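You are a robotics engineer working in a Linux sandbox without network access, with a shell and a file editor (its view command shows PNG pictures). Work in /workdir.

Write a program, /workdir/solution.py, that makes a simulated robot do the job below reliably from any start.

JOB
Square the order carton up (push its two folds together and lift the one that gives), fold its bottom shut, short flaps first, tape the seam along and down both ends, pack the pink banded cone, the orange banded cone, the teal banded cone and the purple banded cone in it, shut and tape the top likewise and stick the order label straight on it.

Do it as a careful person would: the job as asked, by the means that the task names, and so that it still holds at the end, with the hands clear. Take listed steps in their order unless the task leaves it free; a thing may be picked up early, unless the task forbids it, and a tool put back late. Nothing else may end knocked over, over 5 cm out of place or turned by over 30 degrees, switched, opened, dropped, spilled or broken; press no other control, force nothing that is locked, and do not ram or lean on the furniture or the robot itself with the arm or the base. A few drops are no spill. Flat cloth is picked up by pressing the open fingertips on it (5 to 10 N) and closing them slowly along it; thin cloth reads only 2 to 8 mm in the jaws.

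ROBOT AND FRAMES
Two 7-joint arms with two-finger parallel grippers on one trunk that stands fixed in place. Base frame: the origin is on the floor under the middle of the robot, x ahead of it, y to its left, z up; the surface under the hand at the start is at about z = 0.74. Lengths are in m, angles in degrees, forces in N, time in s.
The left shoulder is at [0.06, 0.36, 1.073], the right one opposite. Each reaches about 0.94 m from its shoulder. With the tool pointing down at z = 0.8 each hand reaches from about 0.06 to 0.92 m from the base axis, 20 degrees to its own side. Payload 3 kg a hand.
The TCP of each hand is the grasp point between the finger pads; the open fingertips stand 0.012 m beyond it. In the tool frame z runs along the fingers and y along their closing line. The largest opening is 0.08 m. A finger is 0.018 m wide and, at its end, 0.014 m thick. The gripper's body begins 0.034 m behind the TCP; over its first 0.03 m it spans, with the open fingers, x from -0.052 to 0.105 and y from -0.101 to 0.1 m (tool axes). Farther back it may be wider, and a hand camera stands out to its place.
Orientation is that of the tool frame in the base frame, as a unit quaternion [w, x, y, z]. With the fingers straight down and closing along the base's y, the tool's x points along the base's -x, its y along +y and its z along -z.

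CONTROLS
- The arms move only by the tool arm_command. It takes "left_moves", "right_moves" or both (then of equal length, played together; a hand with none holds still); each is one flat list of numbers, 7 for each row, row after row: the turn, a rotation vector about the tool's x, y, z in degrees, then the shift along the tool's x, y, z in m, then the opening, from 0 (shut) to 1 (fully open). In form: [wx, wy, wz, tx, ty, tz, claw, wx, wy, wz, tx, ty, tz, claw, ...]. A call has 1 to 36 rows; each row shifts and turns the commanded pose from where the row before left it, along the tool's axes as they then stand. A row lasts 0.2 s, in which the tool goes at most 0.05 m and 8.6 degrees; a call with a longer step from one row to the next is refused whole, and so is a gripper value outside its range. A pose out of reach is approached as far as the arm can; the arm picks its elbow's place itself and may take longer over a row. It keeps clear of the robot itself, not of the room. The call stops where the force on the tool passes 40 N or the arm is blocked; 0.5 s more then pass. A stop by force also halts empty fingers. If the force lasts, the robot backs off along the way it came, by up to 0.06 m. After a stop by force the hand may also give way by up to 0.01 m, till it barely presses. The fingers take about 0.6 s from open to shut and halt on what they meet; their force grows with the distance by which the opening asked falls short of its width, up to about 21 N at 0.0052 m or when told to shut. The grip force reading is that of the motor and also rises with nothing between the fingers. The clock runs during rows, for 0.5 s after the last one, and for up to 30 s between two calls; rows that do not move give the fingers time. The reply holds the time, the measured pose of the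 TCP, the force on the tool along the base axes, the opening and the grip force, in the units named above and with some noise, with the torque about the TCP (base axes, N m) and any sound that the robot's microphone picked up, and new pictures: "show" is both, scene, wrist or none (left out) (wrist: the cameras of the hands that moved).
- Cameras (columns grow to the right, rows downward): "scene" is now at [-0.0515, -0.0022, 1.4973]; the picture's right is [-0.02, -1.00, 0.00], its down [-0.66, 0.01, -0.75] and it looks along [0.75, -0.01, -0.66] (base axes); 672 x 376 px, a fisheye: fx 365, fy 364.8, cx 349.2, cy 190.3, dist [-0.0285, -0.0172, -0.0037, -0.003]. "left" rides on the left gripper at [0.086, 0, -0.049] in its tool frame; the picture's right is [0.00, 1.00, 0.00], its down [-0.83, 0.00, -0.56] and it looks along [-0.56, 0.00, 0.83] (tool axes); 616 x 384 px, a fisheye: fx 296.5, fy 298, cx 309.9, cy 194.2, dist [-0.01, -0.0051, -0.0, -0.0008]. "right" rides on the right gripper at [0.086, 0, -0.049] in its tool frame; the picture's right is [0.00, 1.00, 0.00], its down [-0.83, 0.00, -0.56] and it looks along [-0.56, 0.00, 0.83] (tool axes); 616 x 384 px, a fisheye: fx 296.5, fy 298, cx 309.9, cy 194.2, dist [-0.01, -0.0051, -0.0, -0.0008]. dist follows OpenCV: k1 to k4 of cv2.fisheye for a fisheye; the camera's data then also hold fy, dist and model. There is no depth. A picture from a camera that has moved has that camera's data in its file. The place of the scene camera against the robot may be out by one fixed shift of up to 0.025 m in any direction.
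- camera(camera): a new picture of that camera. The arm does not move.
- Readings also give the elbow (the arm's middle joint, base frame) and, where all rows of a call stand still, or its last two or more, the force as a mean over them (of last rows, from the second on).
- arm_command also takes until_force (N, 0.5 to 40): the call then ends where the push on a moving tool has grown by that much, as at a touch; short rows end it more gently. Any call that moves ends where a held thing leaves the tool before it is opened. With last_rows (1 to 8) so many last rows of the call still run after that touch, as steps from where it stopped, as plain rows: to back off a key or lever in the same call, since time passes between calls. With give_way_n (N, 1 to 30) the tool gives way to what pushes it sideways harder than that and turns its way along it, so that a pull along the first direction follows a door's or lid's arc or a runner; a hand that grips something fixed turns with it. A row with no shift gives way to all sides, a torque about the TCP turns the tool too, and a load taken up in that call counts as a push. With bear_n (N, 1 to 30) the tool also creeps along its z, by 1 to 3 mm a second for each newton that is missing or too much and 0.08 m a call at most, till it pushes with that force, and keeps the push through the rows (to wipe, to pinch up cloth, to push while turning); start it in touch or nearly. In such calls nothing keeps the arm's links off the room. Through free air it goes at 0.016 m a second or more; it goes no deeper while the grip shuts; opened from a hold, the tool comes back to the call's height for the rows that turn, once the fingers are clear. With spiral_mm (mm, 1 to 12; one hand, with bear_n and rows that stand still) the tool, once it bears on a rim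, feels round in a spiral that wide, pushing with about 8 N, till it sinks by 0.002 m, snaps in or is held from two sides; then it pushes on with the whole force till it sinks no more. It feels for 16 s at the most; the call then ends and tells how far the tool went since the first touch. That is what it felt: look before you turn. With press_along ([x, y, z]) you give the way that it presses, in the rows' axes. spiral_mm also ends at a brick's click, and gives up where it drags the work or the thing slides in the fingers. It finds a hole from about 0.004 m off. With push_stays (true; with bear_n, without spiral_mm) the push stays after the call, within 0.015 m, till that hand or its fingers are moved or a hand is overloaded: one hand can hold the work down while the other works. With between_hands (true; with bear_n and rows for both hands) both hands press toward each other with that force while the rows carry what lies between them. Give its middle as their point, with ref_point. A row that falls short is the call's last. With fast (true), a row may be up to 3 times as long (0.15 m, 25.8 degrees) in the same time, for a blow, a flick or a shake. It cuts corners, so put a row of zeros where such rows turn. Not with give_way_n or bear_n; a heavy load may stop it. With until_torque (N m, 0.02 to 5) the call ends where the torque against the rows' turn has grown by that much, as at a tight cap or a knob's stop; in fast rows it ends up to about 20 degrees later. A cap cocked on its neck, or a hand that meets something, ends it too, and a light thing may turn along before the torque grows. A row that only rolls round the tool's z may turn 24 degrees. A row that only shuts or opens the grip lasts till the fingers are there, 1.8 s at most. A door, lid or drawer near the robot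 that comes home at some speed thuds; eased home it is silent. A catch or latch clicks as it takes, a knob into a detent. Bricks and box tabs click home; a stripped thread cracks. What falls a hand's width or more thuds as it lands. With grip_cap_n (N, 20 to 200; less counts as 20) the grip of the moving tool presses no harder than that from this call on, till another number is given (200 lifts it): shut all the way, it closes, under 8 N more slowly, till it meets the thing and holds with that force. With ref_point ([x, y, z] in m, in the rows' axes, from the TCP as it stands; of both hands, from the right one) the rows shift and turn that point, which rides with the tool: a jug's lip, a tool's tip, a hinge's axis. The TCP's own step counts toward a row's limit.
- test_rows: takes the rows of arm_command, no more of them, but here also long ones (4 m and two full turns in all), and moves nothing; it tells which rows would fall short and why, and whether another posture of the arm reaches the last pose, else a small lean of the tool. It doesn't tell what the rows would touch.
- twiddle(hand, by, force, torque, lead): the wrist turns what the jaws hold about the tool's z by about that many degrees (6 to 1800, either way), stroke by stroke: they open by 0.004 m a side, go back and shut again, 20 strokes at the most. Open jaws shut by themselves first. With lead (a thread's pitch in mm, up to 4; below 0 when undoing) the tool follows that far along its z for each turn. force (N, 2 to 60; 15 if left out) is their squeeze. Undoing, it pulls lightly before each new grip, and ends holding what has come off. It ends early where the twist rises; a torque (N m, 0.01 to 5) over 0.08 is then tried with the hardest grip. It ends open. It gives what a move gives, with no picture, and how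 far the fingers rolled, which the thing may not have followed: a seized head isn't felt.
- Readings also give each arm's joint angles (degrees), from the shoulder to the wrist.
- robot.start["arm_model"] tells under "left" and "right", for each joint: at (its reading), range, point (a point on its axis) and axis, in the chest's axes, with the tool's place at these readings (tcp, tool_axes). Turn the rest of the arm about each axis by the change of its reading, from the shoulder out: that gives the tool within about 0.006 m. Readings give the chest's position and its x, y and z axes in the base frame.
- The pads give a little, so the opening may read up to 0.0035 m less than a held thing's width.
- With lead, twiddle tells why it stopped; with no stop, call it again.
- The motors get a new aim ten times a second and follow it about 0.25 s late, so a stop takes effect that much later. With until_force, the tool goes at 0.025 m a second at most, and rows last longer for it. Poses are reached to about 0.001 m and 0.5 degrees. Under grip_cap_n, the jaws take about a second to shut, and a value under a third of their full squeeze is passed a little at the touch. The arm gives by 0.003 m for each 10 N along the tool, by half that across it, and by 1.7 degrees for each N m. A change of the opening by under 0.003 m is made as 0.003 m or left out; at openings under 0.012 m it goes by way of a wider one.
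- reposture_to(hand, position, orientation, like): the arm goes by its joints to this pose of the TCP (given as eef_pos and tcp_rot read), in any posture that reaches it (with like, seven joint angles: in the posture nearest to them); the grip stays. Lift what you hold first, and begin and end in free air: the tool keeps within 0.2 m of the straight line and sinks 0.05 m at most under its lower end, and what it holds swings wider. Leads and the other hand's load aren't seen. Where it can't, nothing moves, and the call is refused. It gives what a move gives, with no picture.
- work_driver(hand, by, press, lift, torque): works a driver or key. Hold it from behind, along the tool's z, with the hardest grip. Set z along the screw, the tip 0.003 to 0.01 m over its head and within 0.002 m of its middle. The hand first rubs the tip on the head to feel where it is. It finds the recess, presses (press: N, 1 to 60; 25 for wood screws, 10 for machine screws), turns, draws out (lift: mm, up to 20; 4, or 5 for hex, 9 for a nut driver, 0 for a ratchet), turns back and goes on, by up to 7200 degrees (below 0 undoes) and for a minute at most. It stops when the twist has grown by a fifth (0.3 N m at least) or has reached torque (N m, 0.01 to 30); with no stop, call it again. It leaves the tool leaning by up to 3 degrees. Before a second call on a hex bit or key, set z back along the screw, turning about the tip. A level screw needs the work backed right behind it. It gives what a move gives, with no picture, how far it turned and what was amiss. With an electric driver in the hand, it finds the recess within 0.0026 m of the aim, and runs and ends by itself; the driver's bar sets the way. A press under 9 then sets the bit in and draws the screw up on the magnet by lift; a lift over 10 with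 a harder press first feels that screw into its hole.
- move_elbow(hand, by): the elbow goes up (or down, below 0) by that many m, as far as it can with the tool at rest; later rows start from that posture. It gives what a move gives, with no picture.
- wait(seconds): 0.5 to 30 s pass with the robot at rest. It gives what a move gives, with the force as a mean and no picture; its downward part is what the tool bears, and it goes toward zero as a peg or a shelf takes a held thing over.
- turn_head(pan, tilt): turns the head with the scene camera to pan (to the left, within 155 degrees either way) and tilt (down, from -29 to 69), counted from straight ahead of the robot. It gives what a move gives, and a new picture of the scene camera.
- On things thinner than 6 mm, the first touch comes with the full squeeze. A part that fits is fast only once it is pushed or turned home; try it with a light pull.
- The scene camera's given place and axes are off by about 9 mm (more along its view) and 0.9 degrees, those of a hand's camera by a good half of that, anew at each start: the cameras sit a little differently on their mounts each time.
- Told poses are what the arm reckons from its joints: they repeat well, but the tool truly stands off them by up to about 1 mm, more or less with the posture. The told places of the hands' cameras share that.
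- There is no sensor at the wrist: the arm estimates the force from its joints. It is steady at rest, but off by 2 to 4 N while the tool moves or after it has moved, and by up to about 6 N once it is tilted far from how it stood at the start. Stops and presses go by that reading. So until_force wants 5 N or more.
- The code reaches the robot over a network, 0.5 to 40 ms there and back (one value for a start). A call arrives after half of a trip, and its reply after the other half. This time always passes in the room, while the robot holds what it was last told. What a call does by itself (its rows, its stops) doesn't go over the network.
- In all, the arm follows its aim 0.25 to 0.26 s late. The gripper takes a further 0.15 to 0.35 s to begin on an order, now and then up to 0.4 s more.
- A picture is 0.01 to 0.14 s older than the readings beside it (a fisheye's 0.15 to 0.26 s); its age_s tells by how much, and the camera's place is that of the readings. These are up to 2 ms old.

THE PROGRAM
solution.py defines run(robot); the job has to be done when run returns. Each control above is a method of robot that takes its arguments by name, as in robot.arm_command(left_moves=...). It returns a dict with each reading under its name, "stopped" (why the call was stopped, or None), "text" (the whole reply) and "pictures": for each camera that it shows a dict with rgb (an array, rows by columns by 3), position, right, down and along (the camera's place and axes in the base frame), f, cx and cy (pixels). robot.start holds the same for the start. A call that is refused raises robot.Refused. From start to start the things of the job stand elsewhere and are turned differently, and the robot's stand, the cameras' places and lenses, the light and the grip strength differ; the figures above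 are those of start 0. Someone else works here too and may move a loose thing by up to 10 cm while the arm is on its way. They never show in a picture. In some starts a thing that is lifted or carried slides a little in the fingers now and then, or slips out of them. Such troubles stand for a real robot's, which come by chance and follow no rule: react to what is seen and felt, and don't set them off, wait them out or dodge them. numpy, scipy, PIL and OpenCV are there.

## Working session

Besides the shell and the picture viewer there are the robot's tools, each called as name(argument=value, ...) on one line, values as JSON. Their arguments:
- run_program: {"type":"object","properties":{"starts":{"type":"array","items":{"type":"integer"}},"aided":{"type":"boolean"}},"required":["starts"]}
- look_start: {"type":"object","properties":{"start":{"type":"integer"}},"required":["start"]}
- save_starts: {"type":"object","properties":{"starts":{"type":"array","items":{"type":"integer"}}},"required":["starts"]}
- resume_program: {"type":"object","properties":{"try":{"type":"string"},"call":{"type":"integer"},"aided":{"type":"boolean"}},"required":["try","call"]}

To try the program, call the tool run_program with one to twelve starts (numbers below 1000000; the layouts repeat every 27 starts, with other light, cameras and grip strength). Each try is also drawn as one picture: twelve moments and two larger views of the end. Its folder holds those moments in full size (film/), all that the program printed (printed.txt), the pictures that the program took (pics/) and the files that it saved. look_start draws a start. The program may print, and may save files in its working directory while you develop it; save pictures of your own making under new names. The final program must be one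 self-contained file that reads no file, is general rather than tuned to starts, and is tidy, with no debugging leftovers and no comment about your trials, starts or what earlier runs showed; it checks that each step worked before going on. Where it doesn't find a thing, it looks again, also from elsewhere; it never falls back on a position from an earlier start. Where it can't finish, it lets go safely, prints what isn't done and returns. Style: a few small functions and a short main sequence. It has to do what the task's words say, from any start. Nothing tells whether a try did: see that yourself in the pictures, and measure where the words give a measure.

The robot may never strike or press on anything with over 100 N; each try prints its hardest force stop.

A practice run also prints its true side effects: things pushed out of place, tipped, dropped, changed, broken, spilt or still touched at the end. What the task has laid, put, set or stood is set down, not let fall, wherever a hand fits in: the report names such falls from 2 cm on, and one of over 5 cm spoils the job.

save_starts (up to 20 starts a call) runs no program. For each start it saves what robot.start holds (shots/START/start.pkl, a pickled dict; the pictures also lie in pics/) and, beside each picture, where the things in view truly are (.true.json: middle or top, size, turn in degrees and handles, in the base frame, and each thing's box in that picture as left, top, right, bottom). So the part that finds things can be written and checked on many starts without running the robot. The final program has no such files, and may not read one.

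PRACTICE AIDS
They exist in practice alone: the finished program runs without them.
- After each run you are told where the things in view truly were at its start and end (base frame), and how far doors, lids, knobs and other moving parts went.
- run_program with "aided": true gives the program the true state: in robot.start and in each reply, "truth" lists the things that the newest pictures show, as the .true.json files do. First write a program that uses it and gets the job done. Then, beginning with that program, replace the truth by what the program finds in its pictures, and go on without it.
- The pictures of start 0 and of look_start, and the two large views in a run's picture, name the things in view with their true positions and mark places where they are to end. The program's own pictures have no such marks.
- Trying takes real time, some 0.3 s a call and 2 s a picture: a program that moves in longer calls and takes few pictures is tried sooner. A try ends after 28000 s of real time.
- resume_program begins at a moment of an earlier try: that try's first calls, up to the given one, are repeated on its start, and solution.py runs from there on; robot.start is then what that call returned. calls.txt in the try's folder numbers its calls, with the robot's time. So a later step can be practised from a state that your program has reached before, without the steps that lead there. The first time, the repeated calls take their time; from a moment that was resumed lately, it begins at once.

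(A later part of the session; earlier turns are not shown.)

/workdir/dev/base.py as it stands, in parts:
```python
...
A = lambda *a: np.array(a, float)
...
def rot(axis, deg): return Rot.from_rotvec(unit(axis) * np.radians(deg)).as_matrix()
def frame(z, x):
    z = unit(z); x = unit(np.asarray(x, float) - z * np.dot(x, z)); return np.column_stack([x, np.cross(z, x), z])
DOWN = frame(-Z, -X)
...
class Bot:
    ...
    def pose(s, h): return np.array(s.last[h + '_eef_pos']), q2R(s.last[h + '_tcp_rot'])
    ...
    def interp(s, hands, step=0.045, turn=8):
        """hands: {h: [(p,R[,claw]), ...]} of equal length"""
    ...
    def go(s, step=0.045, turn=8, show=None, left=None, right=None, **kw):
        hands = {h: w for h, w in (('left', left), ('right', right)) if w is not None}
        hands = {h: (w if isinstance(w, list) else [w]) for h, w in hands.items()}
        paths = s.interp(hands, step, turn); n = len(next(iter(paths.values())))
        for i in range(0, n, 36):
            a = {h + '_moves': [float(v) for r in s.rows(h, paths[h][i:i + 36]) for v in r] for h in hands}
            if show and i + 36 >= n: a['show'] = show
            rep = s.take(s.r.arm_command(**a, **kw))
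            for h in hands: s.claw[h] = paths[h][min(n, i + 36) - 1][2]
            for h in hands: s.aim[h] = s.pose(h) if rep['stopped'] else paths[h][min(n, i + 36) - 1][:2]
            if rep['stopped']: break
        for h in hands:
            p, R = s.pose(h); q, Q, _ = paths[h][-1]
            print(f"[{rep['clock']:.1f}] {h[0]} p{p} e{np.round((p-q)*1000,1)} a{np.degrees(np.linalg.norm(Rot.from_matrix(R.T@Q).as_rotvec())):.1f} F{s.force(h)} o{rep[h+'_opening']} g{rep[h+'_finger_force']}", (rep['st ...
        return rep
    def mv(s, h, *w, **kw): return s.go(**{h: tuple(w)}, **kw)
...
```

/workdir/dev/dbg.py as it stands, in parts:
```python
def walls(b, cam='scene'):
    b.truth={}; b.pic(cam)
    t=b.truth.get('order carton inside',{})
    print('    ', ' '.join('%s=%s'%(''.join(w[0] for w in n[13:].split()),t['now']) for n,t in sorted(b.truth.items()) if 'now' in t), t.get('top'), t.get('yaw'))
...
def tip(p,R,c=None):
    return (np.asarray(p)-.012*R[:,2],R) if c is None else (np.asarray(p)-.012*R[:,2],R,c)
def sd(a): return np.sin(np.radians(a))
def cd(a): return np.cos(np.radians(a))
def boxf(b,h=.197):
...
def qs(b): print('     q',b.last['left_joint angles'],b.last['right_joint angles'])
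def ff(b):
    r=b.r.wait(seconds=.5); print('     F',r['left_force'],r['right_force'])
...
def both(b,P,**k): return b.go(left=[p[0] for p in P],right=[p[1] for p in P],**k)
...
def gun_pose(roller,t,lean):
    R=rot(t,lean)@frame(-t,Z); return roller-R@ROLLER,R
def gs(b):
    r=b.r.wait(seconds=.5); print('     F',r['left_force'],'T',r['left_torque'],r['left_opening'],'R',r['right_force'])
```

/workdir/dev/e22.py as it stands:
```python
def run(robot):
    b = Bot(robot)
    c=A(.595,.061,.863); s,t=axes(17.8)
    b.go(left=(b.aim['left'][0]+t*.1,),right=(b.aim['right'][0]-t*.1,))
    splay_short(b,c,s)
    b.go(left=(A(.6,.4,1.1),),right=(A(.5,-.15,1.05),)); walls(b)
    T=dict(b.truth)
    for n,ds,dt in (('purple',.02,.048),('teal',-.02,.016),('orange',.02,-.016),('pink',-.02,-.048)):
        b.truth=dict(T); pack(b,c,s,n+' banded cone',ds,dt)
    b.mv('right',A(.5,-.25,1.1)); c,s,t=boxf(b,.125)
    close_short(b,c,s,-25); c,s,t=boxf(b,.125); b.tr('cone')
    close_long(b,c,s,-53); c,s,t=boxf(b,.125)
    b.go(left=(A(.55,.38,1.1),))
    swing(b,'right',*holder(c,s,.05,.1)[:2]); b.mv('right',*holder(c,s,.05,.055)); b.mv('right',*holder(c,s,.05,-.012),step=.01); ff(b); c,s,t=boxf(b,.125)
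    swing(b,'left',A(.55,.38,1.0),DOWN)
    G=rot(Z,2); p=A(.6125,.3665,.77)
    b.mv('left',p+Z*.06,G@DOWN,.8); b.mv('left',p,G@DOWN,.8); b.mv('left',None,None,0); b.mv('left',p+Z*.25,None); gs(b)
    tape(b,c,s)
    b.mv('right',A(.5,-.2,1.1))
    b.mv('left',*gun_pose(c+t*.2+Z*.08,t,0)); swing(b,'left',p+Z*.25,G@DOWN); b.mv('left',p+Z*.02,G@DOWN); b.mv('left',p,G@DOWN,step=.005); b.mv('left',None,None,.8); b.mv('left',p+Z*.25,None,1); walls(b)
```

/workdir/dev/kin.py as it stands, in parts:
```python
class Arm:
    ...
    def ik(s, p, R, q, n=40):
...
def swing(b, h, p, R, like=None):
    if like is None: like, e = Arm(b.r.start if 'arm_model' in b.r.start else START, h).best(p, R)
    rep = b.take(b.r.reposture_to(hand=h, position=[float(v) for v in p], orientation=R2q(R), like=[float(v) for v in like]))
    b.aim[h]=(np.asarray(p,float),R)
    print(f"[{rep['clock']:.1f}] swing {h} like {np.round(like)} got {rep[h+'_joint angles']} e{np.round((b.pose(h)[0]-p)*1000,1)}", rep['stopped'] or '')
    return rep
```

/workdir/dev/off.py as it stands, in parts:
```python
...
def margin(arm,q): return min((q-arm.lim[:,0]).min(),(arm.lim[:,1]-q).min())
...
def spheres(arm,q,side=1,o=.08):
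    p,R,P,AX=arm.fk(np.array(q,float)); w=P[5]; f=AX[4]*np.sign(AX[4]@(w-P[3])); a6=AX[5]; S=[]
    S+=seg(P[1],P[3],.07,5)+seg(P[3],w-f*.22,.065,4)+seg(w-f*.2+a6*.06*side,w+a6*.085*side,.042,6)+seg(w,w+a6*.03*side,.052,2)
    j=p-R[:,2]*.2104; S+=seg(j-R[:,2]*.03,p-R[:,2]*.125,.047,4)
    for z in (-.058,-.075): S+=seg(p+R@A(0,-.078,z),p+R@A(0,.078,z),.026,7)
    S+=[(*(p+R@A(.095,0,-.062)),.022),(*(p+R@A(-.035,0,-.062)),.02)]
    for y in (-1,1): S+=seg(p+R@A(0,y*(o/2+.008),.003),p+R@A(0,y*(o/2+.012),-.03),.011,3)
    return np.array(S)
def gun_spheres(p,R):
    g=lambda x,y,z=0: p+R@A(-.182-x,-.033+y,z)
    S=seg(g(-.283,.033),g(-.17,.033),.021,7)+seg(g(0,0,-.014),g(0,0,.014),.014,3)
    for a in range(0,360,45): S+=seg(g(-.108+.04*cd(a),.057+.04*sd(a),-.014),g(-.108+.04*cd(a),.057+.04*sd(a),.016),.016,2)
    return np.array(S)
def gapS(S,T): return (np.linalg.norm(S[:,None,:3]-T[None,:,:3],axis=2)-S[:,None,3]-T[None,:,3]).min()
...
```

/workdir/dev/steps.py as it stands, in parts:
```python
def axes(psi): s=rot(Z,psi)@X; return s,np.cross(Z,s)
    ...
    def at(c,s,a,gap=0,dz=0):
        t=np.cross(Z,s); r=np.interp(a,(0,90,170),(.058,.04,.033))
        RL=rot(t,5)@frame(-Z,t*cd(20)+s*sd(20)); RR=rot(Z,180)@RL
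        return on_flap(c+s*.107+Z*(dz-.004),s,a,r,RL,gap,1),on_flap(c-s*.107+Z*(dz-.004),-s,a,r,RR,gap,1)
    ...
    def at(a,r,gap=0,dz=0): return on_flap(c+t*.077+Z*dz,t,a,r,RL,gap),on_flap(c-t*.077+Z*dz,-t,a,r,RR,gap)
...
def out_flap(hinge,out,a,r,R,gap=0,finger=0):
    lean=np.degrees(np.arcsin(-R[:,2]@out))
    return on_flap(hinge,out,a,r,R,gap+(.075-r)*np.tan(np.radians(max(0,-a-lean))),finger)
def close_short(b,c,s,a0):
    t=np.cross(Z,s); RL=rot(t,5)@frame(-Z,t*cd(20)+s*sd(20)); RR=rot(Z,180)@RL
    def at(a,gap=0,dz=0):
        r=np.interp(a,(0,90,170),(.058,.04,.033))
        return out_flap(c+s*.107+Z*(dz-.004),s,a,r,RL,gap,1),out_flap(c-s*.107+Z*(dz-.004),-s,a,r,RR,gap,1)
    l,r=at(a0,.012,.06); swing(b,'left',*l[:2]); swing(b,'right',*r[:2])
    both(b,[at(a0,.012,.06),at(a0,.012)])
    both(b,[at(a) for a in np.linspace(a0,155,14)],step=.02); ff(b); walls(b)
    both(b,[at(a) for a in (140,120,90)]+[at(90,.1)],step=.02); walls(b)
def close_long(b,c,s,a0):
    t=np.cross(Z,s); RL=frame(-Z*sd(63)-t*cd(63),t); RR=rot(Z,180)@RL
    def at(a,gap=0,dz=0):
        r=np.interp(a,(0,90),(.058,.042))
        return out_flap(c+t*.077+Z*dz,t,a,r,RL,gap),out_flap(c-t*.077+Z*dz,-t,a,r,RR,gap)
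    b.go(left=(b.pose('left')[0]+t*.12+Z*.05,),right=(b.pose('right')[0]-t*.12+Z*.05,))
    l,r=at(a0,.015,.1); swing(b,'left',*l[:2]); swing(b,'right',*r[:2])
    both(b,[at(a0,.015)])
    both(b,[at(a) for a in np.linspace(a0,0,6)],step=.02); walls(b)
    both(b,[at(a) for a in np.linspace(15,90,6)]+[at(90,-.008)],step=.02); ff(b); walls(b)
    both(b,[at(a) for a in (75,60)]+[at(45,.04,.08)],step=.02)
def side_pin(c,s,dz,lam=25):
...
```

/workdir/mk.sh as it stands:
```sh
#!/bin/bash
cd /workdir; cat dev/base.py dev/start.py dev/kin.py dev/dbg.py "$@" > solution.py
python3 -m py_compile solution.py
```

```bash
cd /workdir; grep -v '^\[.*g0\.[0-9]  $' runs/037_start16/printed.txt | cut -c1-150 | sed -n '1,4p;48,82p'
```

```text
[312.7] swing left like [ 22.  37.   0.  74.   3.  72. -72.] got [21.1, 37.4, 0.8, 74.5, 2.8, 71.8, -71.3] e[0.7 0.  0.2] 
[314.8] swing right like [ 45.   6.   0. 124.  -3.  46. -41.] got [39.4, 6.3, 5.6, 123.6, -4.2, 45.9, -40.0] e[-0.3  0.3  0.5] 
     F [-3.1, -2.0, 1.4] [0.0, 1.6, 2.2]
     bbf=90.1 btf=-52.9 bw=90.2 ftf=-53.1 ltf=-59.2 lw=89.8 rbf=89.9 rtf=-58.3 rw=89.8 None None
     bbf=90.0 btf=-52.9 bw=90.2 ftf=-53.1 lbf=89.9 ltf=146.7 lw=89.8 rbf=89.9 rtf=149.1 rw=89.8 None None
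     btf=-52.9 bw=90.2 fbf=90.2 ftf=-53.1 lbf=89.9 ltf=79.1 lw=89.8 rbf=89.9 rtf=80.4 rw=89.8 None None
     btf=-52.9 bw=90.2 fbf=90.2 ftf=-53.1 lbf=89.9 ltf=79.1 lw=89.8 rbf=89.9 rtf=80.4 rw=89.8 None None
     box [0.596  0.0625 0.865 ] 17.7
   T {'name': 'pink banded cone', 'centre': [0.597, 0.011, 0.793], 'size': [0.046, 0.044, 0.095], 'yaw': -107.0, 'tilt': 9, 'foot_top_z': [0.741, 0.84
   T {'name': 'orange banded cone', 'centre': [0.613, 0.051, 0.793], 'size': [0.046, 0.044, 0.095], 'yaw': 140.0, 'tilt': 7, 'foot_top_z': [0.742, 0.8
   T {'name': 'teal banded cone', 'centre': [0.577, 0.073, 0.793], 'size': [0.046, 0.044, 0.095], 'yaw': 120.0, 'tilt': 8, 'foot_top_z': [0.742, 0.844
   T {'name': 'purple banded cone', 'centre': [0.593, 0.111, 0.793], 'size': [0.046, 0.044, 0.095], 'yaw': -10.0, 'tilt': 7, 'foot_top_z': [0.742, 0.8
[404.7] swing left like [ 14.  -3.   0. 139.  42.  36. -91.] got [9.8, -2.8, 4.2, 139.6, 42.3, 35.5, -91.7] e[-0.1  0.6  0.1] 
[406.7] swing right like [  20.   22.    0.  104.   32.   58. -106.] got [19.9, 22.0, -0.3, 103.5, 32.5, 58.2, -106.6] e[ 0.4 -0.1  0.4] 
[408.1] l p[0.55   0.2133 0.8909] e[-0.8  9.   7. ] a0.3 F[ 0.3 -1.9  2.5] o0.08 g0.0 stopped in row 3 (left hand): the force on the tool passed its l
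[408.1] r p[ 0.6481 -0.0902  0.8928] e[  6.9 -10.9   8.9] a0.3 F[-3.8  1.3 -0.2] o0.08 g0.1 stopped in row 3 (left hand): the force on the tool passed
     bbf=90.0 btf=16.0 bw=90.2 fbf=90.2 ftf=-30.1 ltf=79.0 lw=89.8 rbf=89.9 rtf=80.2 rw=89.8 None None
[411.1] l p[0.5732 0.138  0.9512] e[-10.5  37.   77.4] a0.4 F[1.5 1.  2.4] o0.08 g0.2 stopped in row 3 (left hand): the force on the tool passed its l
[411.1] r p[ 0.6255 -0.0217  0.9357] e[ 17.2 -45.7  61.9] a0.3 F[-2.4 -2.8 -2.4] o0.08 g0.1 stopped in row 3 (left hand): the force on the tool passed
     F [1.2, 0.0, 8.2] [-1.4, -1.4, 1.5]
     bbf=90.0 btf=7.6 bw=90.0 ftf=-2.1 lbf=89.8 ltf=79.0 lw=90.0 rbf=89.8 rtf=80.2 rw=90.0 None None
[413.1] l p[0.5781 0.1272 0.9478] e[  6.  -10.3 -74.9] a0.4 F[ 1.3 -1.6 -0.4] o0.08 g0.1 stopped in row 3 (left hand): the force on the tool passed it
[413.1] r p[ 0.6203 -0.0044  0.9277] e[  0.4   8.1 -95. ] a0.2 F[-3.4 -0.2  0.2] o0.08 g0.0 stopped in row 3 (left hand): the force on the tool passed
     bbf=90.0 btf=11.0 bw=90.2 fbf=90.1 ftf=-3.6 ltf=79.0 lw=89.8 rbf=89.8 rtf=80.1 rw=89.8 None None
     box [0.593  0.0715 0.865 ] 17.7
[420.3] swing right like [ 36.  27.   0. 104.  75.  27.  81.] got [37.5, 26.9, -1.6, 103.5, 75.3, 27.7, 80.5] e[ 0.  -0.5  0.5] 
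[422.2] r p[0.6423 0.0819 0.9314] e[ 2.5 -2.  61.7] a3.2 F[-6.3  1.7 -1.6] o0.08 g0.1 stopped in row 4 (right hand): the force on the tool passed its 
     F [1.9, -0.4, 0.4] [-3.8, 2.9, -1.3]
     bbf=90.0 btf=-19.6 bw=90.2 fbf=90.1 ftf=-4.4 ltf=78.7 lw=89.8 rbf=89.8 rtf=80.0 rw=89.8 None None
     box [0.592 0.144 0.865] 4.9
[426.3] swing left like [ -2.  -5.  -0. 135.   0.  49.  -2.] got [-6.0, -4.4, 3.6, 135.0, 0.5, 49.5, -2.7] e[0.6 0.1 0.1] 
[430.1] l p[0.6128 0.3663 0.7698] e[ 0.3 -0.2 -0.2] a0.2 F[ 0.2 -1.9  0.4] o0.0219 g29.9  
[431.9] l p[0.612  0.3665 1.0192] e[-0.5  0.  -0.8] a0.5 F[ 1.1 -1.7 -3.5] o0.0219 g29.8  
     F [1.1, -1.0, -3.4] T [0.11, 0.42, 0.07] 0.0219 R [-6.2, 1.8, 1.1]
[435.8] swing left like [-23.  -5.  -0. 142.  77. 102.  42.] got [-22.7, -5.1, -0.1, 141.6, 76.5, 102.1, 41.7] e[-0.2 -0.2 -0.2] 
[438.5] l p[0.3794 0.126  0.9771] e[ 0.6  0.1 -0.2] a0.2 F[ 4.5  0.4 -4.6] o0.0219 g29.6  
[439.6] l p[0.4004 0.1285 0.9775] e[0.7 0.8 0.2] a0.4 F[ 2.9  0.6 -2.9] o0.0219 g30.0  
     F [2.8, 0.6, -2.9] T [0.24, 0.36, -0.12] 0.0219 R [-5.3, 4.5, -0.7]
[443.4] l p[0.3997 0.1288 1.03  ] e[-0.   1.1  0.7] a0.2 F[ 4.2  1.1 -4.9] o0.0219 g29.5  
```

```bash
cd /workdir; python3 - <<'E'
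s=open('dev/steps.py').read()
s=s.replace("np.linspace(a0,155,14)],step=.02); ff(b); walls(b)","np.linspace(a0,160,14)],step=.02); ff(b); walls(b); both(b,[at(170)]); ff(b); walls(b)")
s=s.replace("""    l,r=at(a0,.015,.1); swing(b,'left',*l[:2]); swing(b,'right',*r[:2])
    both(b,[at(a0,.015)])""","""    l,r=at(a0,.015); swing(b,'left',l[0]-l[1][:,2]*.11,l[1]); swing(b,'right',r[0]-r[1][:,2]*.11,r[1])
    both(b,[at(a0,.015)])""")
s=s.replace("""at(90,-.008)],step=.02); ff(b); walls(b)
    both(b,[at(a) for a in (75,60)]+[at(45,.04,.08)],step=.02)""","""at(90,-.008)],step=.02); ff(b); walls(b); assert b.truth['order carton front top flap']['now']>85
    both(b,[at(a) for a in (75,60)]+[at(45,.04,.08)],step=.02)""")
open('dev/steps.py','w').write(s)
s=open('dev/e22.py').read()
a=s.index("    c=A(.595"); e=s.index("c,s,t=boxf(b,.125)\n    close_short")
s=s[:a]+"    "+s[e:]; s=s.replace('.125','.123')
open('dev/e23.py','w').write(s)
E
./mk.sh dev/steps.py dev/e23.py; awk '$2>375 && $2<400' runs/037_start16/calls.txt | tr '\n' ';'
```

```text
292 375.6 s arm_command;293 377.4 s arm_command;294 380.4 s arm_command;295 381.7 s arm_command;296 383.4 s arm_command;297 384.4 s wait;298 384.5 s camera;299 385.4 s arm_command;300 386.7 s arm_command;301 386.8 s camera;302 388.7 s arm_command;303 388.7 s camera;304 391.4 s reposture_to;305 393.2 s reposture_to;306 394.9 s arm_command;307 398.3 s arm_command;308 399.3 s wait;309 399.3 s camera;
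```

resume_program(try="037_start16", call=303, aided=true)

```text
start 16: the program ran to its end; ended at 488 s after 71 calls; force stops 1, the hardest at 48 N; side effects: none; picture: runs/038_start16/film.png
truly, at the start (base frame, m): pink banded cone middle [0.682, -0.276, 0.787], turned -107.0 degrees; order carton inside top [0.6, 0.175, 0.818], turned -90.0 degrees; orange banded cone middle [0.563, -0.308, 0.787], turned 139.0 degrees; teal banded cone middle [0.482, -0.264, 0.787], turned 120.0 degrees; purple banded cone middle [0.495, -0.177, 0.787], turned -10.0 degrees; order label middle [0.765, -0.175, 0.815], turned -90.0 degrees; order carton left wall middle [0.655, 0.205, 0.748], turned to 2.0 degrees (shut 90.0, open 0.0); order carton left bottom flap middle [0.56, 0.205, 0.748], turned to 0.0 degrees (shut 90.0, open 0.0); order carton front bottom flap middle [0.556, 0.175, 0.742], turned to 0.0 degrees (shut 90.0, open 0.0); order carton back wall middle [0.655, 0.025, 0.751], turned to 178.0 degrees (shut 90.0, open 0.0); order carton back bottom flap middle [0.556, 0.025, 0.751], turned to 0.0 degrees (shut 90.0, open 0.0); order carton left top flap middle [0.75, 0.205, 0.748], turned to 0.0 degrees (shut 90.0, open 0.0); order carton front top flap middle [0.754, 0.175, 0.742], turned to 0.0 degrees (shut 90.0, open 0.0); order carton right wall middle [0.655, -0.005, 0.744], turned to 2.0 degrees (shut 90.0, open 0.0); order carton right bottom flap middle [0.56, -0.005, 0.744], turned to -0.0 degrees (shut 90.0, open 0.0); order carton back top flap middle [0.754, 0.025, 0.751], turned to 0.0 degrees (shut 90.0, open 0.0)
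truly, at the end (base frame, m): order carton middle [0.567, 0.095, 0.802], turned 22.0 degrees; pink banded cone middle [0.6, -0.027, 0.793], turned -104.0 degrees; order carton inside top [0.595, 0.024, 0.748], turned 22.0 degrees; orange banded cone middle [0.613, 0.013, 0.793], turned 143.0 degrees; teal banded cone middle [0.576, 0.033, 0.793], turned 124.0 degrees; purple banded cone middle [0.589, 0.073, 0.793], turned -6.0 degrees; order label middle [0.765, -0.175, 0.815], turned -90.0 degrees; red tape gun middle [0.65, 0.386, 0.769], turned 2.0 degrees; order carton back top flap middle [0.614, -0.02, 0.887], turned to 50.3 degrees (shut 90.0, open 0.0); order carton left top flap middle [0.532, -0.002, 0.859], turned to 90.7 degrees (shut 90.0, open 0.0); order carton front top flap middle [0.573, 0.08, 0.898], turned to 25.3 degrees (shut 90.0, open 0.0); order carton left wall middle [0.497, -0.016, 0.802], turned to 89.7 degrees (shut 90.0, open 0.0); order carton back wall middle [0.625, -0.048, 0.802], turned to 90.3 degrees (shut 90.0, open 0.0); order carton right top flap middle [0.659, 0.049, 0.858], turned to 91.8 degrees (shut 90.0, open 0.0); order carton right wall middle [0.695, 0.063, 0.802], turned to 89.7 degrees (shut 90.0, open 0.0); order carton left bottom flap middle [0.532, -0.002, 0.745], turned to 89.7 degrees (shut 90.0, open 0.0)
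truly, parts that move: order carton left wall turns from 90 (shut) to 0 (open) degrees: 2 at the start, 2 to 89.8 on the way, 89.7 at the end; order carton left bottom flap turns from 90 (shut) to 0 (open) degrees: 0 at the start, 0 to 89.9 on the way, 89.7 at the end; order carton front bottom flap turns from 90 (shut) to 0 (open) degrees: 0 at the start, 0 to 90.2 on the way, 90 at the end; order carton back wall turns from 90 (shut) to 0 (open) degrees: 178 at the start, 90.2 to 178 on the way, 90.3 at the end; order carton back bottom flap turns from 90 (shut) to 0 (open) degrees: 0 at the start, 0 to 90.1 on the way, 90 at the end; order carton left top flap turns from 90 (shut) to 0 (open) degrees: 0 at the start, -59.2 to 163.6 on the way, 90.7 at the end; order carton front top flap turns from 90 (shut) to 0 (open) degrees: 0 at the start, -53.3 to 90.4 on the way, 25.3 at the end; order carton right wall turns from 90 (shut) to 0 (open) degrees: 2 at the start, 2 to 89.8 on the way, 89.7 at the end
.748] 15.0
[453.5] r p[0.606  0.0198 0.9086] e[-1.5  1.9 -1.1] a1.0 F[-3.3  4.6  4.3] o0.08 g0.0  
[455.0] r p[0.6066 0.0195 0.8786] e[-0.9  1.6 10.9] a0.5 F[-7.7  1.3 25.2] o0.0796 g0.0  
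     F [2.2, 0.5, -7.7] [-7.4, 1.6, 24.9]
     q [7.6, -6.7, 16.1, 153.9, 122.2, 72.7, 13.9] [37.7, 32.2, -7.3, 104.9, 42.9, 42.6, 77.5]
[458.7] l p[0.4847 0.0462 1.0462] e[-308.1  -69.7   16.9] a46.9 F[-11.3   2.   -0.6] o0.0255 g29.8  
     F [-8.7, 1.0, -0.5] T [-0.34, 0.95, -0.06] 0.0255 R [-4.0, 1.8, 23.3]
     bbf=90.0 btf=91.4 bw=90.3 fbf=90.0 ftf=20.9 ltf=105.6 lw=89.7 rtf=107.5 rw=89.7 [0.596, 0.023, 0.748] 23.0
[460.5] l p[0.4854 0.0468 1.0463] e[-340.4  -76.5  100.2] a56.7 F[-8.5  1.  -0.6] o0.0255 g29.8  
     F [-8.4, 1.0, -0.5] T [-0.33, 0.94, -0.08] 0.0255 R [-3.8, 1.9, 23.0]
     q [5.6, -1.6, 13.9, 147.1, 117.2, 73.1, 25.8] [37.3, 32.4, -7.1, 104.7, 43.3, 42.7, 76.7]
     bbf=90.0 btf=91.4 bw=90.3 fbf=90.0 ftf=20.9 ltf=105.6 lw=89.7 rtf=107.5 rw=89.7 [0.596, 0.023, 0.748] 23.0
[463.3] l p[0.4438 0.0377 1.0246] e[-341.2  -76.4   50. ] a57.8 F[ 0.6  1.7 -5.3] o0.0241 g30.1  
     F [0.4, 1.9, -4.8] T [0.03, 0.45, -0.06] 0.0241 R [-3.4, 0.9, 23.1]
[466.2] l p[0.4635 0.0418 1.0468] e[-353.2  -79.4   78.2] a56.7 F[ -1.9  -0.9 -10.6] o0.026 g29.7  
     F [-1.9, -0.8, -10.4] T [-0.2, 0.97, -0.32] 0.026 R [-1.7, 2.7, 23.2]
[470.7] l p[0.34   0.0149 1.0749] e[-433.1  -96.5  -17. ] a58.4 F[ 4.4  1.2 -3.9] o0.0219 g30.5  ['heard: snap']
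     F [4.4, 1.2, -3.9] T [0.19, -0.01, -0.12] 0.0219 R [-2.3, 2.0, 23.0]
     bbf=90.0 btf=91.6 bw=90.3 fbf=90.0 ftf=25.3 ltf=108.7 lw=89.7 rtf=110.8 rw=89.7 [0.596, 0.024, 0.748] 22.0
[472.9] r p[0.606  0.019  0.9568] e[-1.5  1.1 -2.9] a0.7 F[-3.9  1.4 -1.3] o0.08 g0.0  
[474.8] r p[ 0.497  -0.1972  1.0974] e[-3.   2.8 -2.6] a0.8 F[-2.8  1.4 -1.5] o0.08 g0.1  
[476.7] l p[0.2915 0.0589 1.0298] e[-227.9 -200.5  -95.2] a40.1 F[ 3.6  1.7 -3.4] o0.0219 g30.4  
[481.5] swing left like [ -1.   4.  -0. 122.   0.  55.   1.] got [1.1, 4.0, -1.7, 121.4, 0.2, 54.9, 1.1] e[-0.2 -0.3 -0.1] 
[483.2] l p[0.6125 0.3657 0.7901] e[ 0.  -0.8  0.1] a0.5 F[ 0.6 -0.1 -2.4] o0.0219 g29.9  
[484.6] l p[0.6127 0.3656 0.7718] e[ 0.2 -0.9  1.8] a1.2 F[ 0.2 -0.4  0.6] o0.0219 g29.7  
[486.2] l p[0.6129 0.3658 0.7706] e[ 0.4 -0.7  0.6] a0.2 F[-0.3 -1.1  1.5] o0.064 g0.1  
[487.9] l p[0.6121 0.3662 1.0199] e[-0.4 -0.3 -0.1] a0.3 F[ 0.4 -0.5  0.1] o0.08 g0.1  
     btf=50.3 bw=90.3 ftf=25.3 lbf=89.7 ltf=90.7 lw=89.7 rtf=91.8 rw=89.7 [0.595, 0.024, 0.748] 22.0
```

```bash
cd /workdir; grep -v '^\[.*g0\.[0-9]  $' runs/038_start16/printed.txt | grep -v ' T {' | cut -c1-130 | sed -n '3,48p'
```

```text
[391.5] swing left like [ 18.  58.   0.  44.   3.  83. -75.] got [17.8, 57.5, 1.1, 43.7, 1.8, 82.8, -74.5] e[ 0.3 -0.4  0.3] 
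[393.3] swing right like [ 49.  -1.   0. 137.  -4.  39. -36.] got [43.2, -0.6, 5.6, 137.1, -4.4, 39.4, -35.3] e[-0.2  0.6  0.2] 
     F [-2.7, -1.4, 5.4] [3.4, 0.2, 3.9]
     bbf=90.0 btf=-52.9 bw=90.2 fbf=90.2 ftf=-53.1 lbf=89.9 ltf=153.3 lw=89.8 rbf=89.9 rtf=154.9 rw=89.8 None None
     F [-2.5, -1.6, 4.0] [3.0, 0.2, 3.3]
     bbf=90.0 btf=-52.9 bw=90.2 fbf=90.2 ftf=-53.1 lbf=89.9 ltf=163.6 lw=89.8 rbf=89.9 rtf=165.9 rw=89.8 None None
     bbf=90.0 btf=-52.9 bw=90.2 fbf=90.2 ftf=-53.1 lbf=89.9 ltf=90.7 lw=89.8 rbf=89.9 rtf=91.8 rw=89.8 None None
     bbf=90.0 btf=-52.9 bw=90.2 fbf=90.2 ftf=-53.1 lbf=89.9 ltf=90.7 lw=89.8 rbf=89.9 rtf=91.8 rw=89.8 None None
     box [0.596  0.0625 0.863 ] 17.7
[406.6] swing left like [  8.  -6.   0. 143.  42.  38. -97.] got [6.6, -5.8, 1.7, 143.2, 42.0, 37.8, -96.7] e[ 0.4  0.5 -0. ] 
[408.7] swing right like [  15.   22.    0.  103.   32.   60. -110.] got [13.7, 22.3, 1.5, 103.3, 31.1, 59.6, -110.0] e[0.  0.5 0.
     bbf=90.0 btf=0.3 bw=90.2 fbf=90.2 ftf=-0.5 lbf=89.8 ltf=90.6 lw=89.8 rbf=89.8 rtf=91.8 rw=89.8 None None
     F [3.2, -5.0, 16.1] [-6.0, 3.4, 12.8]
     bbf=90.0 btf=90.4 bw=90.2 fbf=90.1 ftf=90.4 lbf=89.8 ltf=92.0 lw=89.8 rbf=89.8 rtf=92.1 rw=89.8 None None
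     bbf=90.0 btf=42.5 bw=90.2 fbf=90.1 ftf=42.5 lbf=89.8 ltf=90.7 lw=89.8 rbf=89.8 rtf=91.8 rw=89.8 None None
     box [0.596 0.063 0.863] 17.9
[424.1] swing right like [ 35.  27.   0. 104.  75.  28.  80.] got [34.5, 26.8, 0.9, 104.0, 74.6, 27.9, 79.7] e[-0.1  0.1 -0.3] 
[426.2] r p[0.6455 0.0765 0.93  ] e[ 2.8  0.9 62.3] a3.0 F[-2.8  2.6  4. ] o0.08 g0.1 stopped in row 5 (right hand): the force on 
     F [1.6, -0.8, 0.4] [-3.4, 3.2, 4.4]
     bbf=90.0 btf=47.4 bw=90.3 fbf=90.1 ftf=49.4 ltf=90.6 lw=89.7 rbf=89.8 rtf=91.8 rw=89.7 [0.595, 0.071, 0.748] 13.0
     box [0.5955 0.0715 0.863 ] 12.7
[430.3] swing left like [ -2.  -5.  -0. 135.   0.  49.  -2.] got [-8.1, -4.5, 5.7, 135.3, 0.6, 49.1, -2.9] e[ 0.  -0.1 -0.5] 
[433.9] l p[0.6129 0.3662 0.7696] e[ 0.4 -0.3 -0.4] a0.1 F[-0.9 -1.2  4.5] o0.0219 g29.7  
[435.8] l p[0.6124 0.3665 1.0191] e[-0.1  0.  -0.9] a0.5 F[ 0.4 -0.8 -3.3] o0.0219 g29.9  
     F [0.3, -0.8, -3.2] T [0.03, 0.43, 0.11] 0.0219 R [-5.8, 1.6, 4.2]
[440.1] swing left like [ -9. -17.  -0. 154.  93.  87.  42.] got [-6.6, -16.4, -2.0, 154.2, 92.6, 86.8, 41.8] e[ 0.3  0.4 -0.1] 
[442.2] l p[0.3865 0.0243 0.9748] e[-0.2 -0.3 -0.5] a0.3 F[ 3.6  1.7 -4.2] o0.0219 g30.1  
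[443.3] l p[0.4061 0.0292 0.9744] e[-1.1  0.  -0.9] a1.1 F[ 0.9  0.8 -3.3] o0.0219 g30.0  ['heard: rip']
     F [1.2, 0.6, -3.7] T [0.08, 0.43, -0.15] 0.0219 R [-5.4, 3.1, 2.4]
[447.1] l p[0.4075 0.0292 1.0276] e[0.3 0.  0.3] a0.2 F[ 3.7  0.3 -4.5] o0.0219 g29.9  
     F [3.7, 0.2, -4.8] T [0.04, 0.0, -0.15] 0.0219 R [-5.1, 3.2, 2.1]
[450.6] l p[0.4379 0.0352 1.0389] e[-2.5 -1.4 -0.4] a1.6 F[-1.9  0.3 -5.7] o0.022 g30.2  
     F [-1.8, 0.3, -6.5] T [-0.21, 0.56, 0.08] 0.022 R [-3.2, 1.2, 2.0]
     bbf=90.0 btf=48.0 bw=90.3 fbf=90.0 ftf=50.2 ltf=90.6 rbf=89.7 rtf=91.7 rw=89.7 [0.601, 0.069, 0.748] 15.0
     F [2.2, 0.5, -7.7] [-7.4, 1.6, 24.9]
     q [7.6, -6.7, 16.1, 153.9, 122.2, 72.7, 13.9] [37.7, 32.2, -7.3, 104.9, 42.9, 42.6, 77.5]
[458.7] l p[0.4847 0.0462 1.0462] e[-308.1  -69.7   16.9] a46.9 F[-11.3   2.   -0.6] o0.0255 g29.8  
     F [-8.7, 1.0, -0.5] T [-0.34, 0.95, -0.06] 0.0255 R [-4.0, 1.8, 23.3]
     bbf=90.0 btf=91.4 bw=90.3 fbf=90.0 ftf=20.9 ltf=105.6 lw=89.7 rtf=107.5 rw=89.7 [0.596, 0.023, 0.748] 23.0
[460.5] l p[0.4854 0.0468 1.0463] e[-340.4  -76.5  100.2] a56.7 F[-8.5  1.  -0.6] o0.0255 g29.8  
     F [-8.4, 1.0, -0.5] T [-0.33, 0.94, -0.08] 0.0255 R [-3.8, 1.9, 23.0]
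     q [5.6, -1.6, 13.9, 147.1, 117.2, 73.1, 25.8] [37.3, 32.4, -7.1, 104.7, 43.3, 42.7, 76.7]
     bbf=90.0 btf=91.4 bw=90.3 fbf=90.0 ftf=20.9 ltf=105.6 lw=89.7 rtf=107.5 rw=89.7 [0.596, 0.023, 0.748] 23.0
[463.3] l p[0.4438 0.0377 1.0246] e[-341.2  -76.4   50. ] a57.8 F[ 0.6  1.7 -5.3] o0.0241 g30.1  
     F [0.4, 1.9, -4.8] T [0.03, 0.45, -0.06] 0.0241 R [-3.4, 0.9, 23.1]
[466.2] l p[0.4635 0.0418 1.0468] e[-353.2  -79.4   78.2] a56.7 F[ -1.9  -0.9 -10.6] o0.026 g29.7  
```

```bash
cd /workdir; cat > /tmp/f2.py <<'E'
exec(open('/workdir/dev/off.py').read()); exec(open('/workdir/dev/steps.py').read())
import sys
def pin(c,s,sh,tt,kap,lam,dz=0):
    t=np.cross(Z,s); d=rot(Z,kap)@s; R=frame(d*sd(lam)-Z*cd(lam),-d); return tip(c+s*sh+t*tt+Z*(.002+.009*sd(lam)+dz),R,1)
def sol(arm,P,q):
    out=[]
    for p in P: q,e=arm.ik(p[0],p[1],q,30); out.append((q,e))
    return out
if __name__=='__main__':
  for psi in (5,17,30,42):
    s,t=axes(psi); print('psi',psi,' (near lean -5 / -20: q4, margin | far: q4 margin)')
    for cx in (.44,.48,.52,.56,.6):
        row=''
        for cy in (0,.07,.14,.21):
            r=[]
            for near in (-5,-20):
                m=99; q4=0
                for cz in (.863,.937):
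                    c=A(cx,cy,cz); o=sol(L,[gun_pose(c-s*.135-Z*.055,t,near),gun_pose(c-s*.11+Z*.01,t,near)],[0,-10,0,150,95,85,30])
                    m=min(m,*[margin(L,q) if e<2e-3 else -1 for q,e in o]); q4=max(q4,*[q[3] for q,e in o])
                r.append('%3d,%2d'%(q4,m))
            m=99
            for cz in (.863,.937):
                c=A(cx,cy,cz); o=sol(L,[gun_pose(c+s*.105+Z*.01,t,42),gun_pose(c+s*.115-Z*.055,t,52)],[0,40,0,90,95,85,90]); m=min(m,*[margin(L,q) if e<2e-3 else -1 for q,e in o])
            row+='  %s/%s|%2d'%(*r,m)
        print(cx,row)
E
python3 /tmp/f2.py
```

```text
psi 5  (near lean -5 / -20: q4, margin | far: q4 margin)
0.44   170,-1/170,-1|24  170,-1/170,-1|24  170,-1/170,-1|24  170,-1/170,-1|24
0.48   165, 8/170,-1|20  170,-1/170,-1|21  170,-1/170,-1|21  170,-1/170,-1|20
0.52   161,12/166, 7|16  168, 5/170,-1|17  170,-1/170,-1|17  170,-1/170,-1|16
0.56   155,18/161,12|11  162,11/168, 5|12  165, 8/170,-1|12  166, 7/170,-1|12
0.6   149,24/155,18| 4  155,18/162,11| 6  159,14/166, 7| 6  159,14/166, 7| 5
psi 17  (near lean -5 / -20: q4, margin | far: q4 margin)
0.44   166,-1/168,-1|30  170,-1/170,-1|30  170,-1/170,-1|29  170,-1/170,-1|27
0.48   162, 6/164,-1|27  170,-1/170,-1|26  170,-1/170,-1|26  170,-1/170,-1|24
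0.52   157,12/160, 4|24  166, 7/170, 4|23  170,-1/170,-1|22  170,-1/170,-1|21
0.56   153,17/156,10|19  161,12/165, 8|19  167, 6/170,-1|18  170,-1/170,-1|17
0.6   147,21/151,15|15  155,18/160,13|15  161,12/167, 6|14  164, 9/170,-1|13
psi 30  (near lean -5 / -20: q4, margin | far: q4 margin)
0.44   161,-1/162,-1|36  170,-1/170,-1|35  170,-1/170,-1|34  170,-1/170,-1|32
0.48   157,-1/158,-1|35  166,-1/168,-1|33  170,-1/170,-1|31  170,-1/170,-1|29
0.52   152,-1/153,-1|32  162,-1/163,-1|30  170,-1/170,-1|28  170,-1/170,-1|26
0.56   147,-1/149,-1|29  156,-1/158,-1|27  164, 9/167, 4|25  170,-1/170,-1|23
0.6   142,-1/144,-1|25  151, 7/153,-1|23  159,14/162, 9|22  164, 9/169, 4|20
psi 42  (near lean -5 / -20: q4, margin | far: q4 margin)
0.44   158,-1/158,-1|23  168,-1/169,-1|27  170,-1/170,-1|27  170,-1/170,-1|29
0.48   153,-1/153,-1|24  163,-1/163,-1|33  170,-1/170,-1|34  170,-1/170,-1|34
0.52   148,-1/148,-1|26  157,-1/158,-1|34  165,-1/167,-1|35  170,-1/170,-1|32
0.56   142,-1/143,-1|28  152,-1/153,-1|35  160,-1/161,-1|32  167,-1/169,-1|29
0.6   137,-1/137,-1|30  146,-1/147,-1|32  154,-1/155,-1|29  161, 6/163,-1|27
```

```bash
cd /workdir; cat > /tmp/f3.py <<'E'
src=open('/tmp/f2.py').read(); exec(src[:src.index("if __name__")])
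F180=rot(Z,180)
s,t=axes(10)
for c2 in ((.49,0),(.52,.05),(.55,.09),(.58,.14),(.58,0),(.6,.07)):
  print(c2)
  for cz in (.863,.937):
    c=A(*c2,cz); row=''
    G=[gun_pose(c-s*.135-Z*.055,t,-8),gun_pose(c-s*.11+Z*.01,t,-8),gun_pose(c-s*.08+Z*.01,t,-8),gun_pose(c+Z*.01,t,15),gun_pose(c+s*.09+Z*.01,t,35),gun_pose(c+s*.113-Z*.055,t,52)]
    o=sol(L,[(p,R@F180) for p,R in G],[0,-10,0,150,95,85,-150]); SL=[np.vstack([spheres(L,q,-1,.022),gun_spheres(*g)]) for (q,e),g in zip(o,G)]
    row+='L m%d e%.3f |'%(min(margin(L,q) for q,e in o),max(e for q,e in o))
    for kap,lam,sh in ((65,38,.045),(115,38,.045),(115,30,.045),(65,30,.045)):
        (q,e),=sol(R_,[pin(c,s,sh,0,kap,lam)],[25,25,0,100,40,50,-100]); S=spheres(R_,q,1)
        row+=' k%d l%d m%d q4 %d e%.3f gap%.3f |'%(kap,lam,margin(R_,q),q[3],e,min(gapS(S,T) for T in SL[:3]))
    for lam in (38,):
        (q,e),=sol(R_,[pin(c,s,0,-.058,90,lam)],[25,25,0,100,40,50,-100]); S=spheres(R_,q,1)
        row+=' side gap%.3f'%min(gapS(S,T) for T in SL[2:])
    print('  ',row)
E
python3 /tmp/f3.py
```

```text
(0.49, 0)
   L m9 e0.000 | k65 l38 m48 q4 125 e0.000 gap0.014 | k115 l38 m62 q4 111 e0.000 gap0.060 | k115 l30 m60 q4 113 e0.000 gap0.059 | k65 l30 m47 q4 126 e0.000 gap0.004 | side gap0.025
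   L m9 e0.000 | k65 l38 m44 q4 129 e0.000 gap0.011 | k115 l38 m62 q4 111 e0.000 gap0.060 | k115 l30 m61 q4 112 e0.000 gap0.050 | k65 l30 m45 q4 128 e0.000 gap-0.012 | side gap0.025
(0.52, 0.05)
   L m7 e0.000 | k65 l38 m54 q4 116 e0.000 gap0.014 | k115 l38 m63 q4 99 e0.000 gap0.060 | k115 l30 m65 q4 100 e0.000 gap0.057 | k65 l30 m52 q4 116 e0.000 gap-0.003 | side gap0.025
   L m6 e0.000 | k65 l38 m54 q4 119 e0.000 gap0.008 | k115 l38 m70 q4 99 e0.000 gap0.060 | k115 l30 m72 q4 100 e0.000 gap0.049 | k65 l30 m55 q4 118 e0.000 gap-0.013 | side gap0.025
(0.55, 0.09)
   L m8 e0.000 | k65 l38 m54 q4 106 e0.000 gap0.010 | k115 l38 m56 q4 86 e0.000 gap0.060 | k115 l30 m57 q4 88 e0.000 gap0.053 | k65 l30 m54 q4 106 e0.000 gap-0.011 | side gap0.025
   L m7 e0.000 | k65 l38 m57 q4 109 e0.000 gap0.004 | k115 l38 m62 q4 86 e0.000 gap0.060 | k115 l30 m63 q4 87 e0.000 gap0.049 | k65 l30 m59 q4 108 e0.000 gap-0.014 | side gap0.025
(0.58, 0.14)
   L m10 e0.000 | k65 l38 m55 q4 95 e0.000 gap0.007 | k115 l38 m45 q4 68 e0.000 gap0.060 | k115 l30 m47 q4 70 e0.000 gap0.053 | k65 l30 m57 q4 94 e0.000 gap-0.013 | side gap0.025
   L m8 e0.000 | k65 l38 m58 q4 97 e0.000 gap-0.000 | k115 l38 m51 q4 68 e0.000 gap0.060 | k115 l30 m52 q4 69 e0.000 gap0.053 | k65 l30 m63 q4 95 e0.000 gap-0.014 | side gap0.025
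(0.58, 0)
   L m21 e0.000 | k65 l38 m59 q4 111 e0.000 gap0.014 | k115 l38 m58 q4 90 e0.000 gap0.060 | k115 l30 m60 q4 92 e0.000 gap0.045 | k65 l30 m58 q4 111 e0.000 gap-0.007 | side gap0.025
   L m20 e0.000 | k65 l38 m59 q4 114 e0.000 gap0.001 | k115 l38 m65 q4 90 e0.000 gap0.058 | k115 l30 m67 q4 91 e0.000 gap0.035 | k65 l30 m60 q4 113 e0.000 gap-0.020 | side gap0.025
(0.6, 0.07)
   L m17 e0.000 | k65 l38 m58 q4 100 e0.000 gap0.007 | k115 l38 m49 q4 75 e0.000 gap0.060 | k115 l30 m51 q4 77 e0.000 gap0.043 | k65 l30 m59 q4 99 e0.000 gap-0.016 | side gap0.025
   L m16 e0.000 | k65 l38 m61 q4 103 e0.000 gap0.001 | k115 l38 m55 q4 74 e0.000 gap0.060 | k115 l30 m57 q4 76 e0.000 gap0.039 | k65 l30 m64 q4 101 e0.000 gap-0.017 | side gap0.025
```

```bash
cd /workdir; python3 - <<'E'
s=open('dev/steps.py').read()
s=s[:s.index('def close_long(')]
s+='''
F180=rot(Z,180)
def pin(c,s,sh,tt,kap,lam,dz=0):
    t=np.cross(Z,s); d=rot(Z,kap)@s; R=frame(d*sd(lam)-Z*cd(lam),-d); return tip(c+s*sh+t*tt+Z*(.002+.009*sd(lam)+dz),R,1)
def close_long(b,c,s,a0):
    t=np.cross(Z,s); RL=frame(-Z*sd(63)-t*cd(63),t); RR=rot(Z,180)@RL
    def at(a,gap=0,dz=0):
        r=np.interp(a,(0,90),(.058,.038))
        return out_flap(c+t*.077+Z*dz,t,a,r,RL,gap),out_flap(c-t*.077+Z*dz,-t,a,r,RR,gap)
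    b.go(left=(b.pose('left')[0]+t*.12+Z*.05,),right=(b.pose('right')[0]-t*.12+Z*.05,))
    l,r=at(a0,.015); swing(b,'left',l[0]-l[1][:,2]*.11,l[1]); swing(b,'right',r[0]-r[1][:,2]*.11,r[1])
    both(b,[at(a0,.015)])
    both(b,[at(a) for a in np.linspace(a0,90,12)]+[at(90,-.004)],step=.02); ff(b); walls(b); assert b.truth['order carton front top flap']['now']>85
    b.go(left=pin(c,s,0,.043,-90,38,-.008),right=pin(c,s,0,-.039,90,30,.002),step=.01); ff(b); walls(b)
    b.go(right=[pin(c,s,.045,-.02,100,30,.002),pin(c,s,.045,0,115,30,.002)],step=.01,turn=4); ff(b); walls(b)
    b.mv('right',*pin(c,s,.045,0,115,30,-.011),step=.005); ff(b)
    b.go(left=[pin(c,s,0,.06,-90,38,.03),pin(c,s,0,.15,-90,38,.12)]); ff(b); walls(b)
def tape(b,c,s,near=-8,far=52):
    t=np.cross(Z,s)
    def g(x,z,l,y=0): p,R=gun_pose(c+s*x+t*y+Z*z,t,l); return p,R@F180
    swing(b,'left',*g(-.02,.06,0,.16))
    b.go(left=[g(-.06,.04,0,.04),g(-.135,.03,near),g(-.135,-.055,near)]); b.mv('left',*g(-.116,-.055,near),step=.01); gs(b); qs(b)
    b.mv('left',*g(-.116,-.003,near),step=.005); gs(b)
    b.go(left=[g(-.106-.010*cd(a),.010*sd(a),near) for a in (30,60,90)]+[g(-.075,.010,near)],step=.005); gs(b); walls(b)
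    p=b.aim['right'][0]; b.go(right=[(p+Z*.025,),pin(c,s,0,-.058,90,38,.02)]); walls(b); b.mv('right',*pin(c,s,0,-.058,90,38,-.011),step=.01); ff(b); qs(b)
    b.go(left=[g(0,.010,15),g(.09,.010,35),g(.105,.010,42)],step=.008); gs(b); walls(b)
    b.go(left=[g(.105+.010*sd(a),.010*cd(a),42+(far-42)*a/90) for a in (30,60,90)]+[g(.116,-.055,far)],step=.005); gs(b); qs(b); walls(b)
    b.mv('left',*g(.116,-.055,36),turn=3); gs(b)
    b.mv('left',*g(.135,-.055,40),step=.005); gs(b)
    b.mv('left',*g(.135,.05,25),step=.01); gs(b); walls(b)
    b.mv('right',*pin(c,s,0,-.09,90,38,.08))
'''
open('dev/steps.py','w').write(s)
s=open('dev/base.py').read()
s=s.replace("""if 'sound' in l or 'heard' in l] or '')""","""if 'sound' in l or 'heard' in l] or '', [l for l in rep['text'].split('\\n') if ':' not in l[:22]] if np.linalg.norm(p-q)>.02 and not rep['stopped'] else '')""")
open('dev/base.py','w').write(s)
E
cat > dev/e24.py <<'E'
def run(robot):
    b = Bot(robot); c=A(.596,.0625,.863); s,t=axes(17.7)
    close_long(b,c,s,-53); c,s,t=boxf(b,.123)
    G=rot(Z,2)@DOWN@F180; p=A(.6125,.3665,.77)
    swing(b,'left',p+Z*.2,G,like=[0,0,0,125,0,55,-178])
    b.mv('left',p+Z*.06,G,.8); b.mv('left',p,G,.8); b.mv('left',None,None,0); b.mv('left',p+Z*.25,None); gs(b)
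    tape(b,c,s)
    b.mv('right',A(.5,-.2,1.1))
    q,R=gun_pose(c+t*.17+Z*.08,t,0); b.mv('left',q,R@F180); swing(b,'left',p+Z*.25,G,like=[0,0,0,125,0,55,-178]); b.mv('left',p+Z*.02,G); b.mv('left',p,G,step=.005); b.mv('left',None,None,.8); b.mv('left',p+Z*.25,None,1); walls(b)
E
./mk.sh dev/steps.py dev/e24.py; awk '$2>400 && $2<408' runs/038_start16/calls.txt | tr '\n' ';'
```

```text
311 400.1 s arm_command;312 401.1 s wait;313 401.1 s camera;314 403.3 s arm_command;315 403.3 s camera;316 403.3 s camera;317 404.6 s arm_command;318 406.6 s reposture_to;
```

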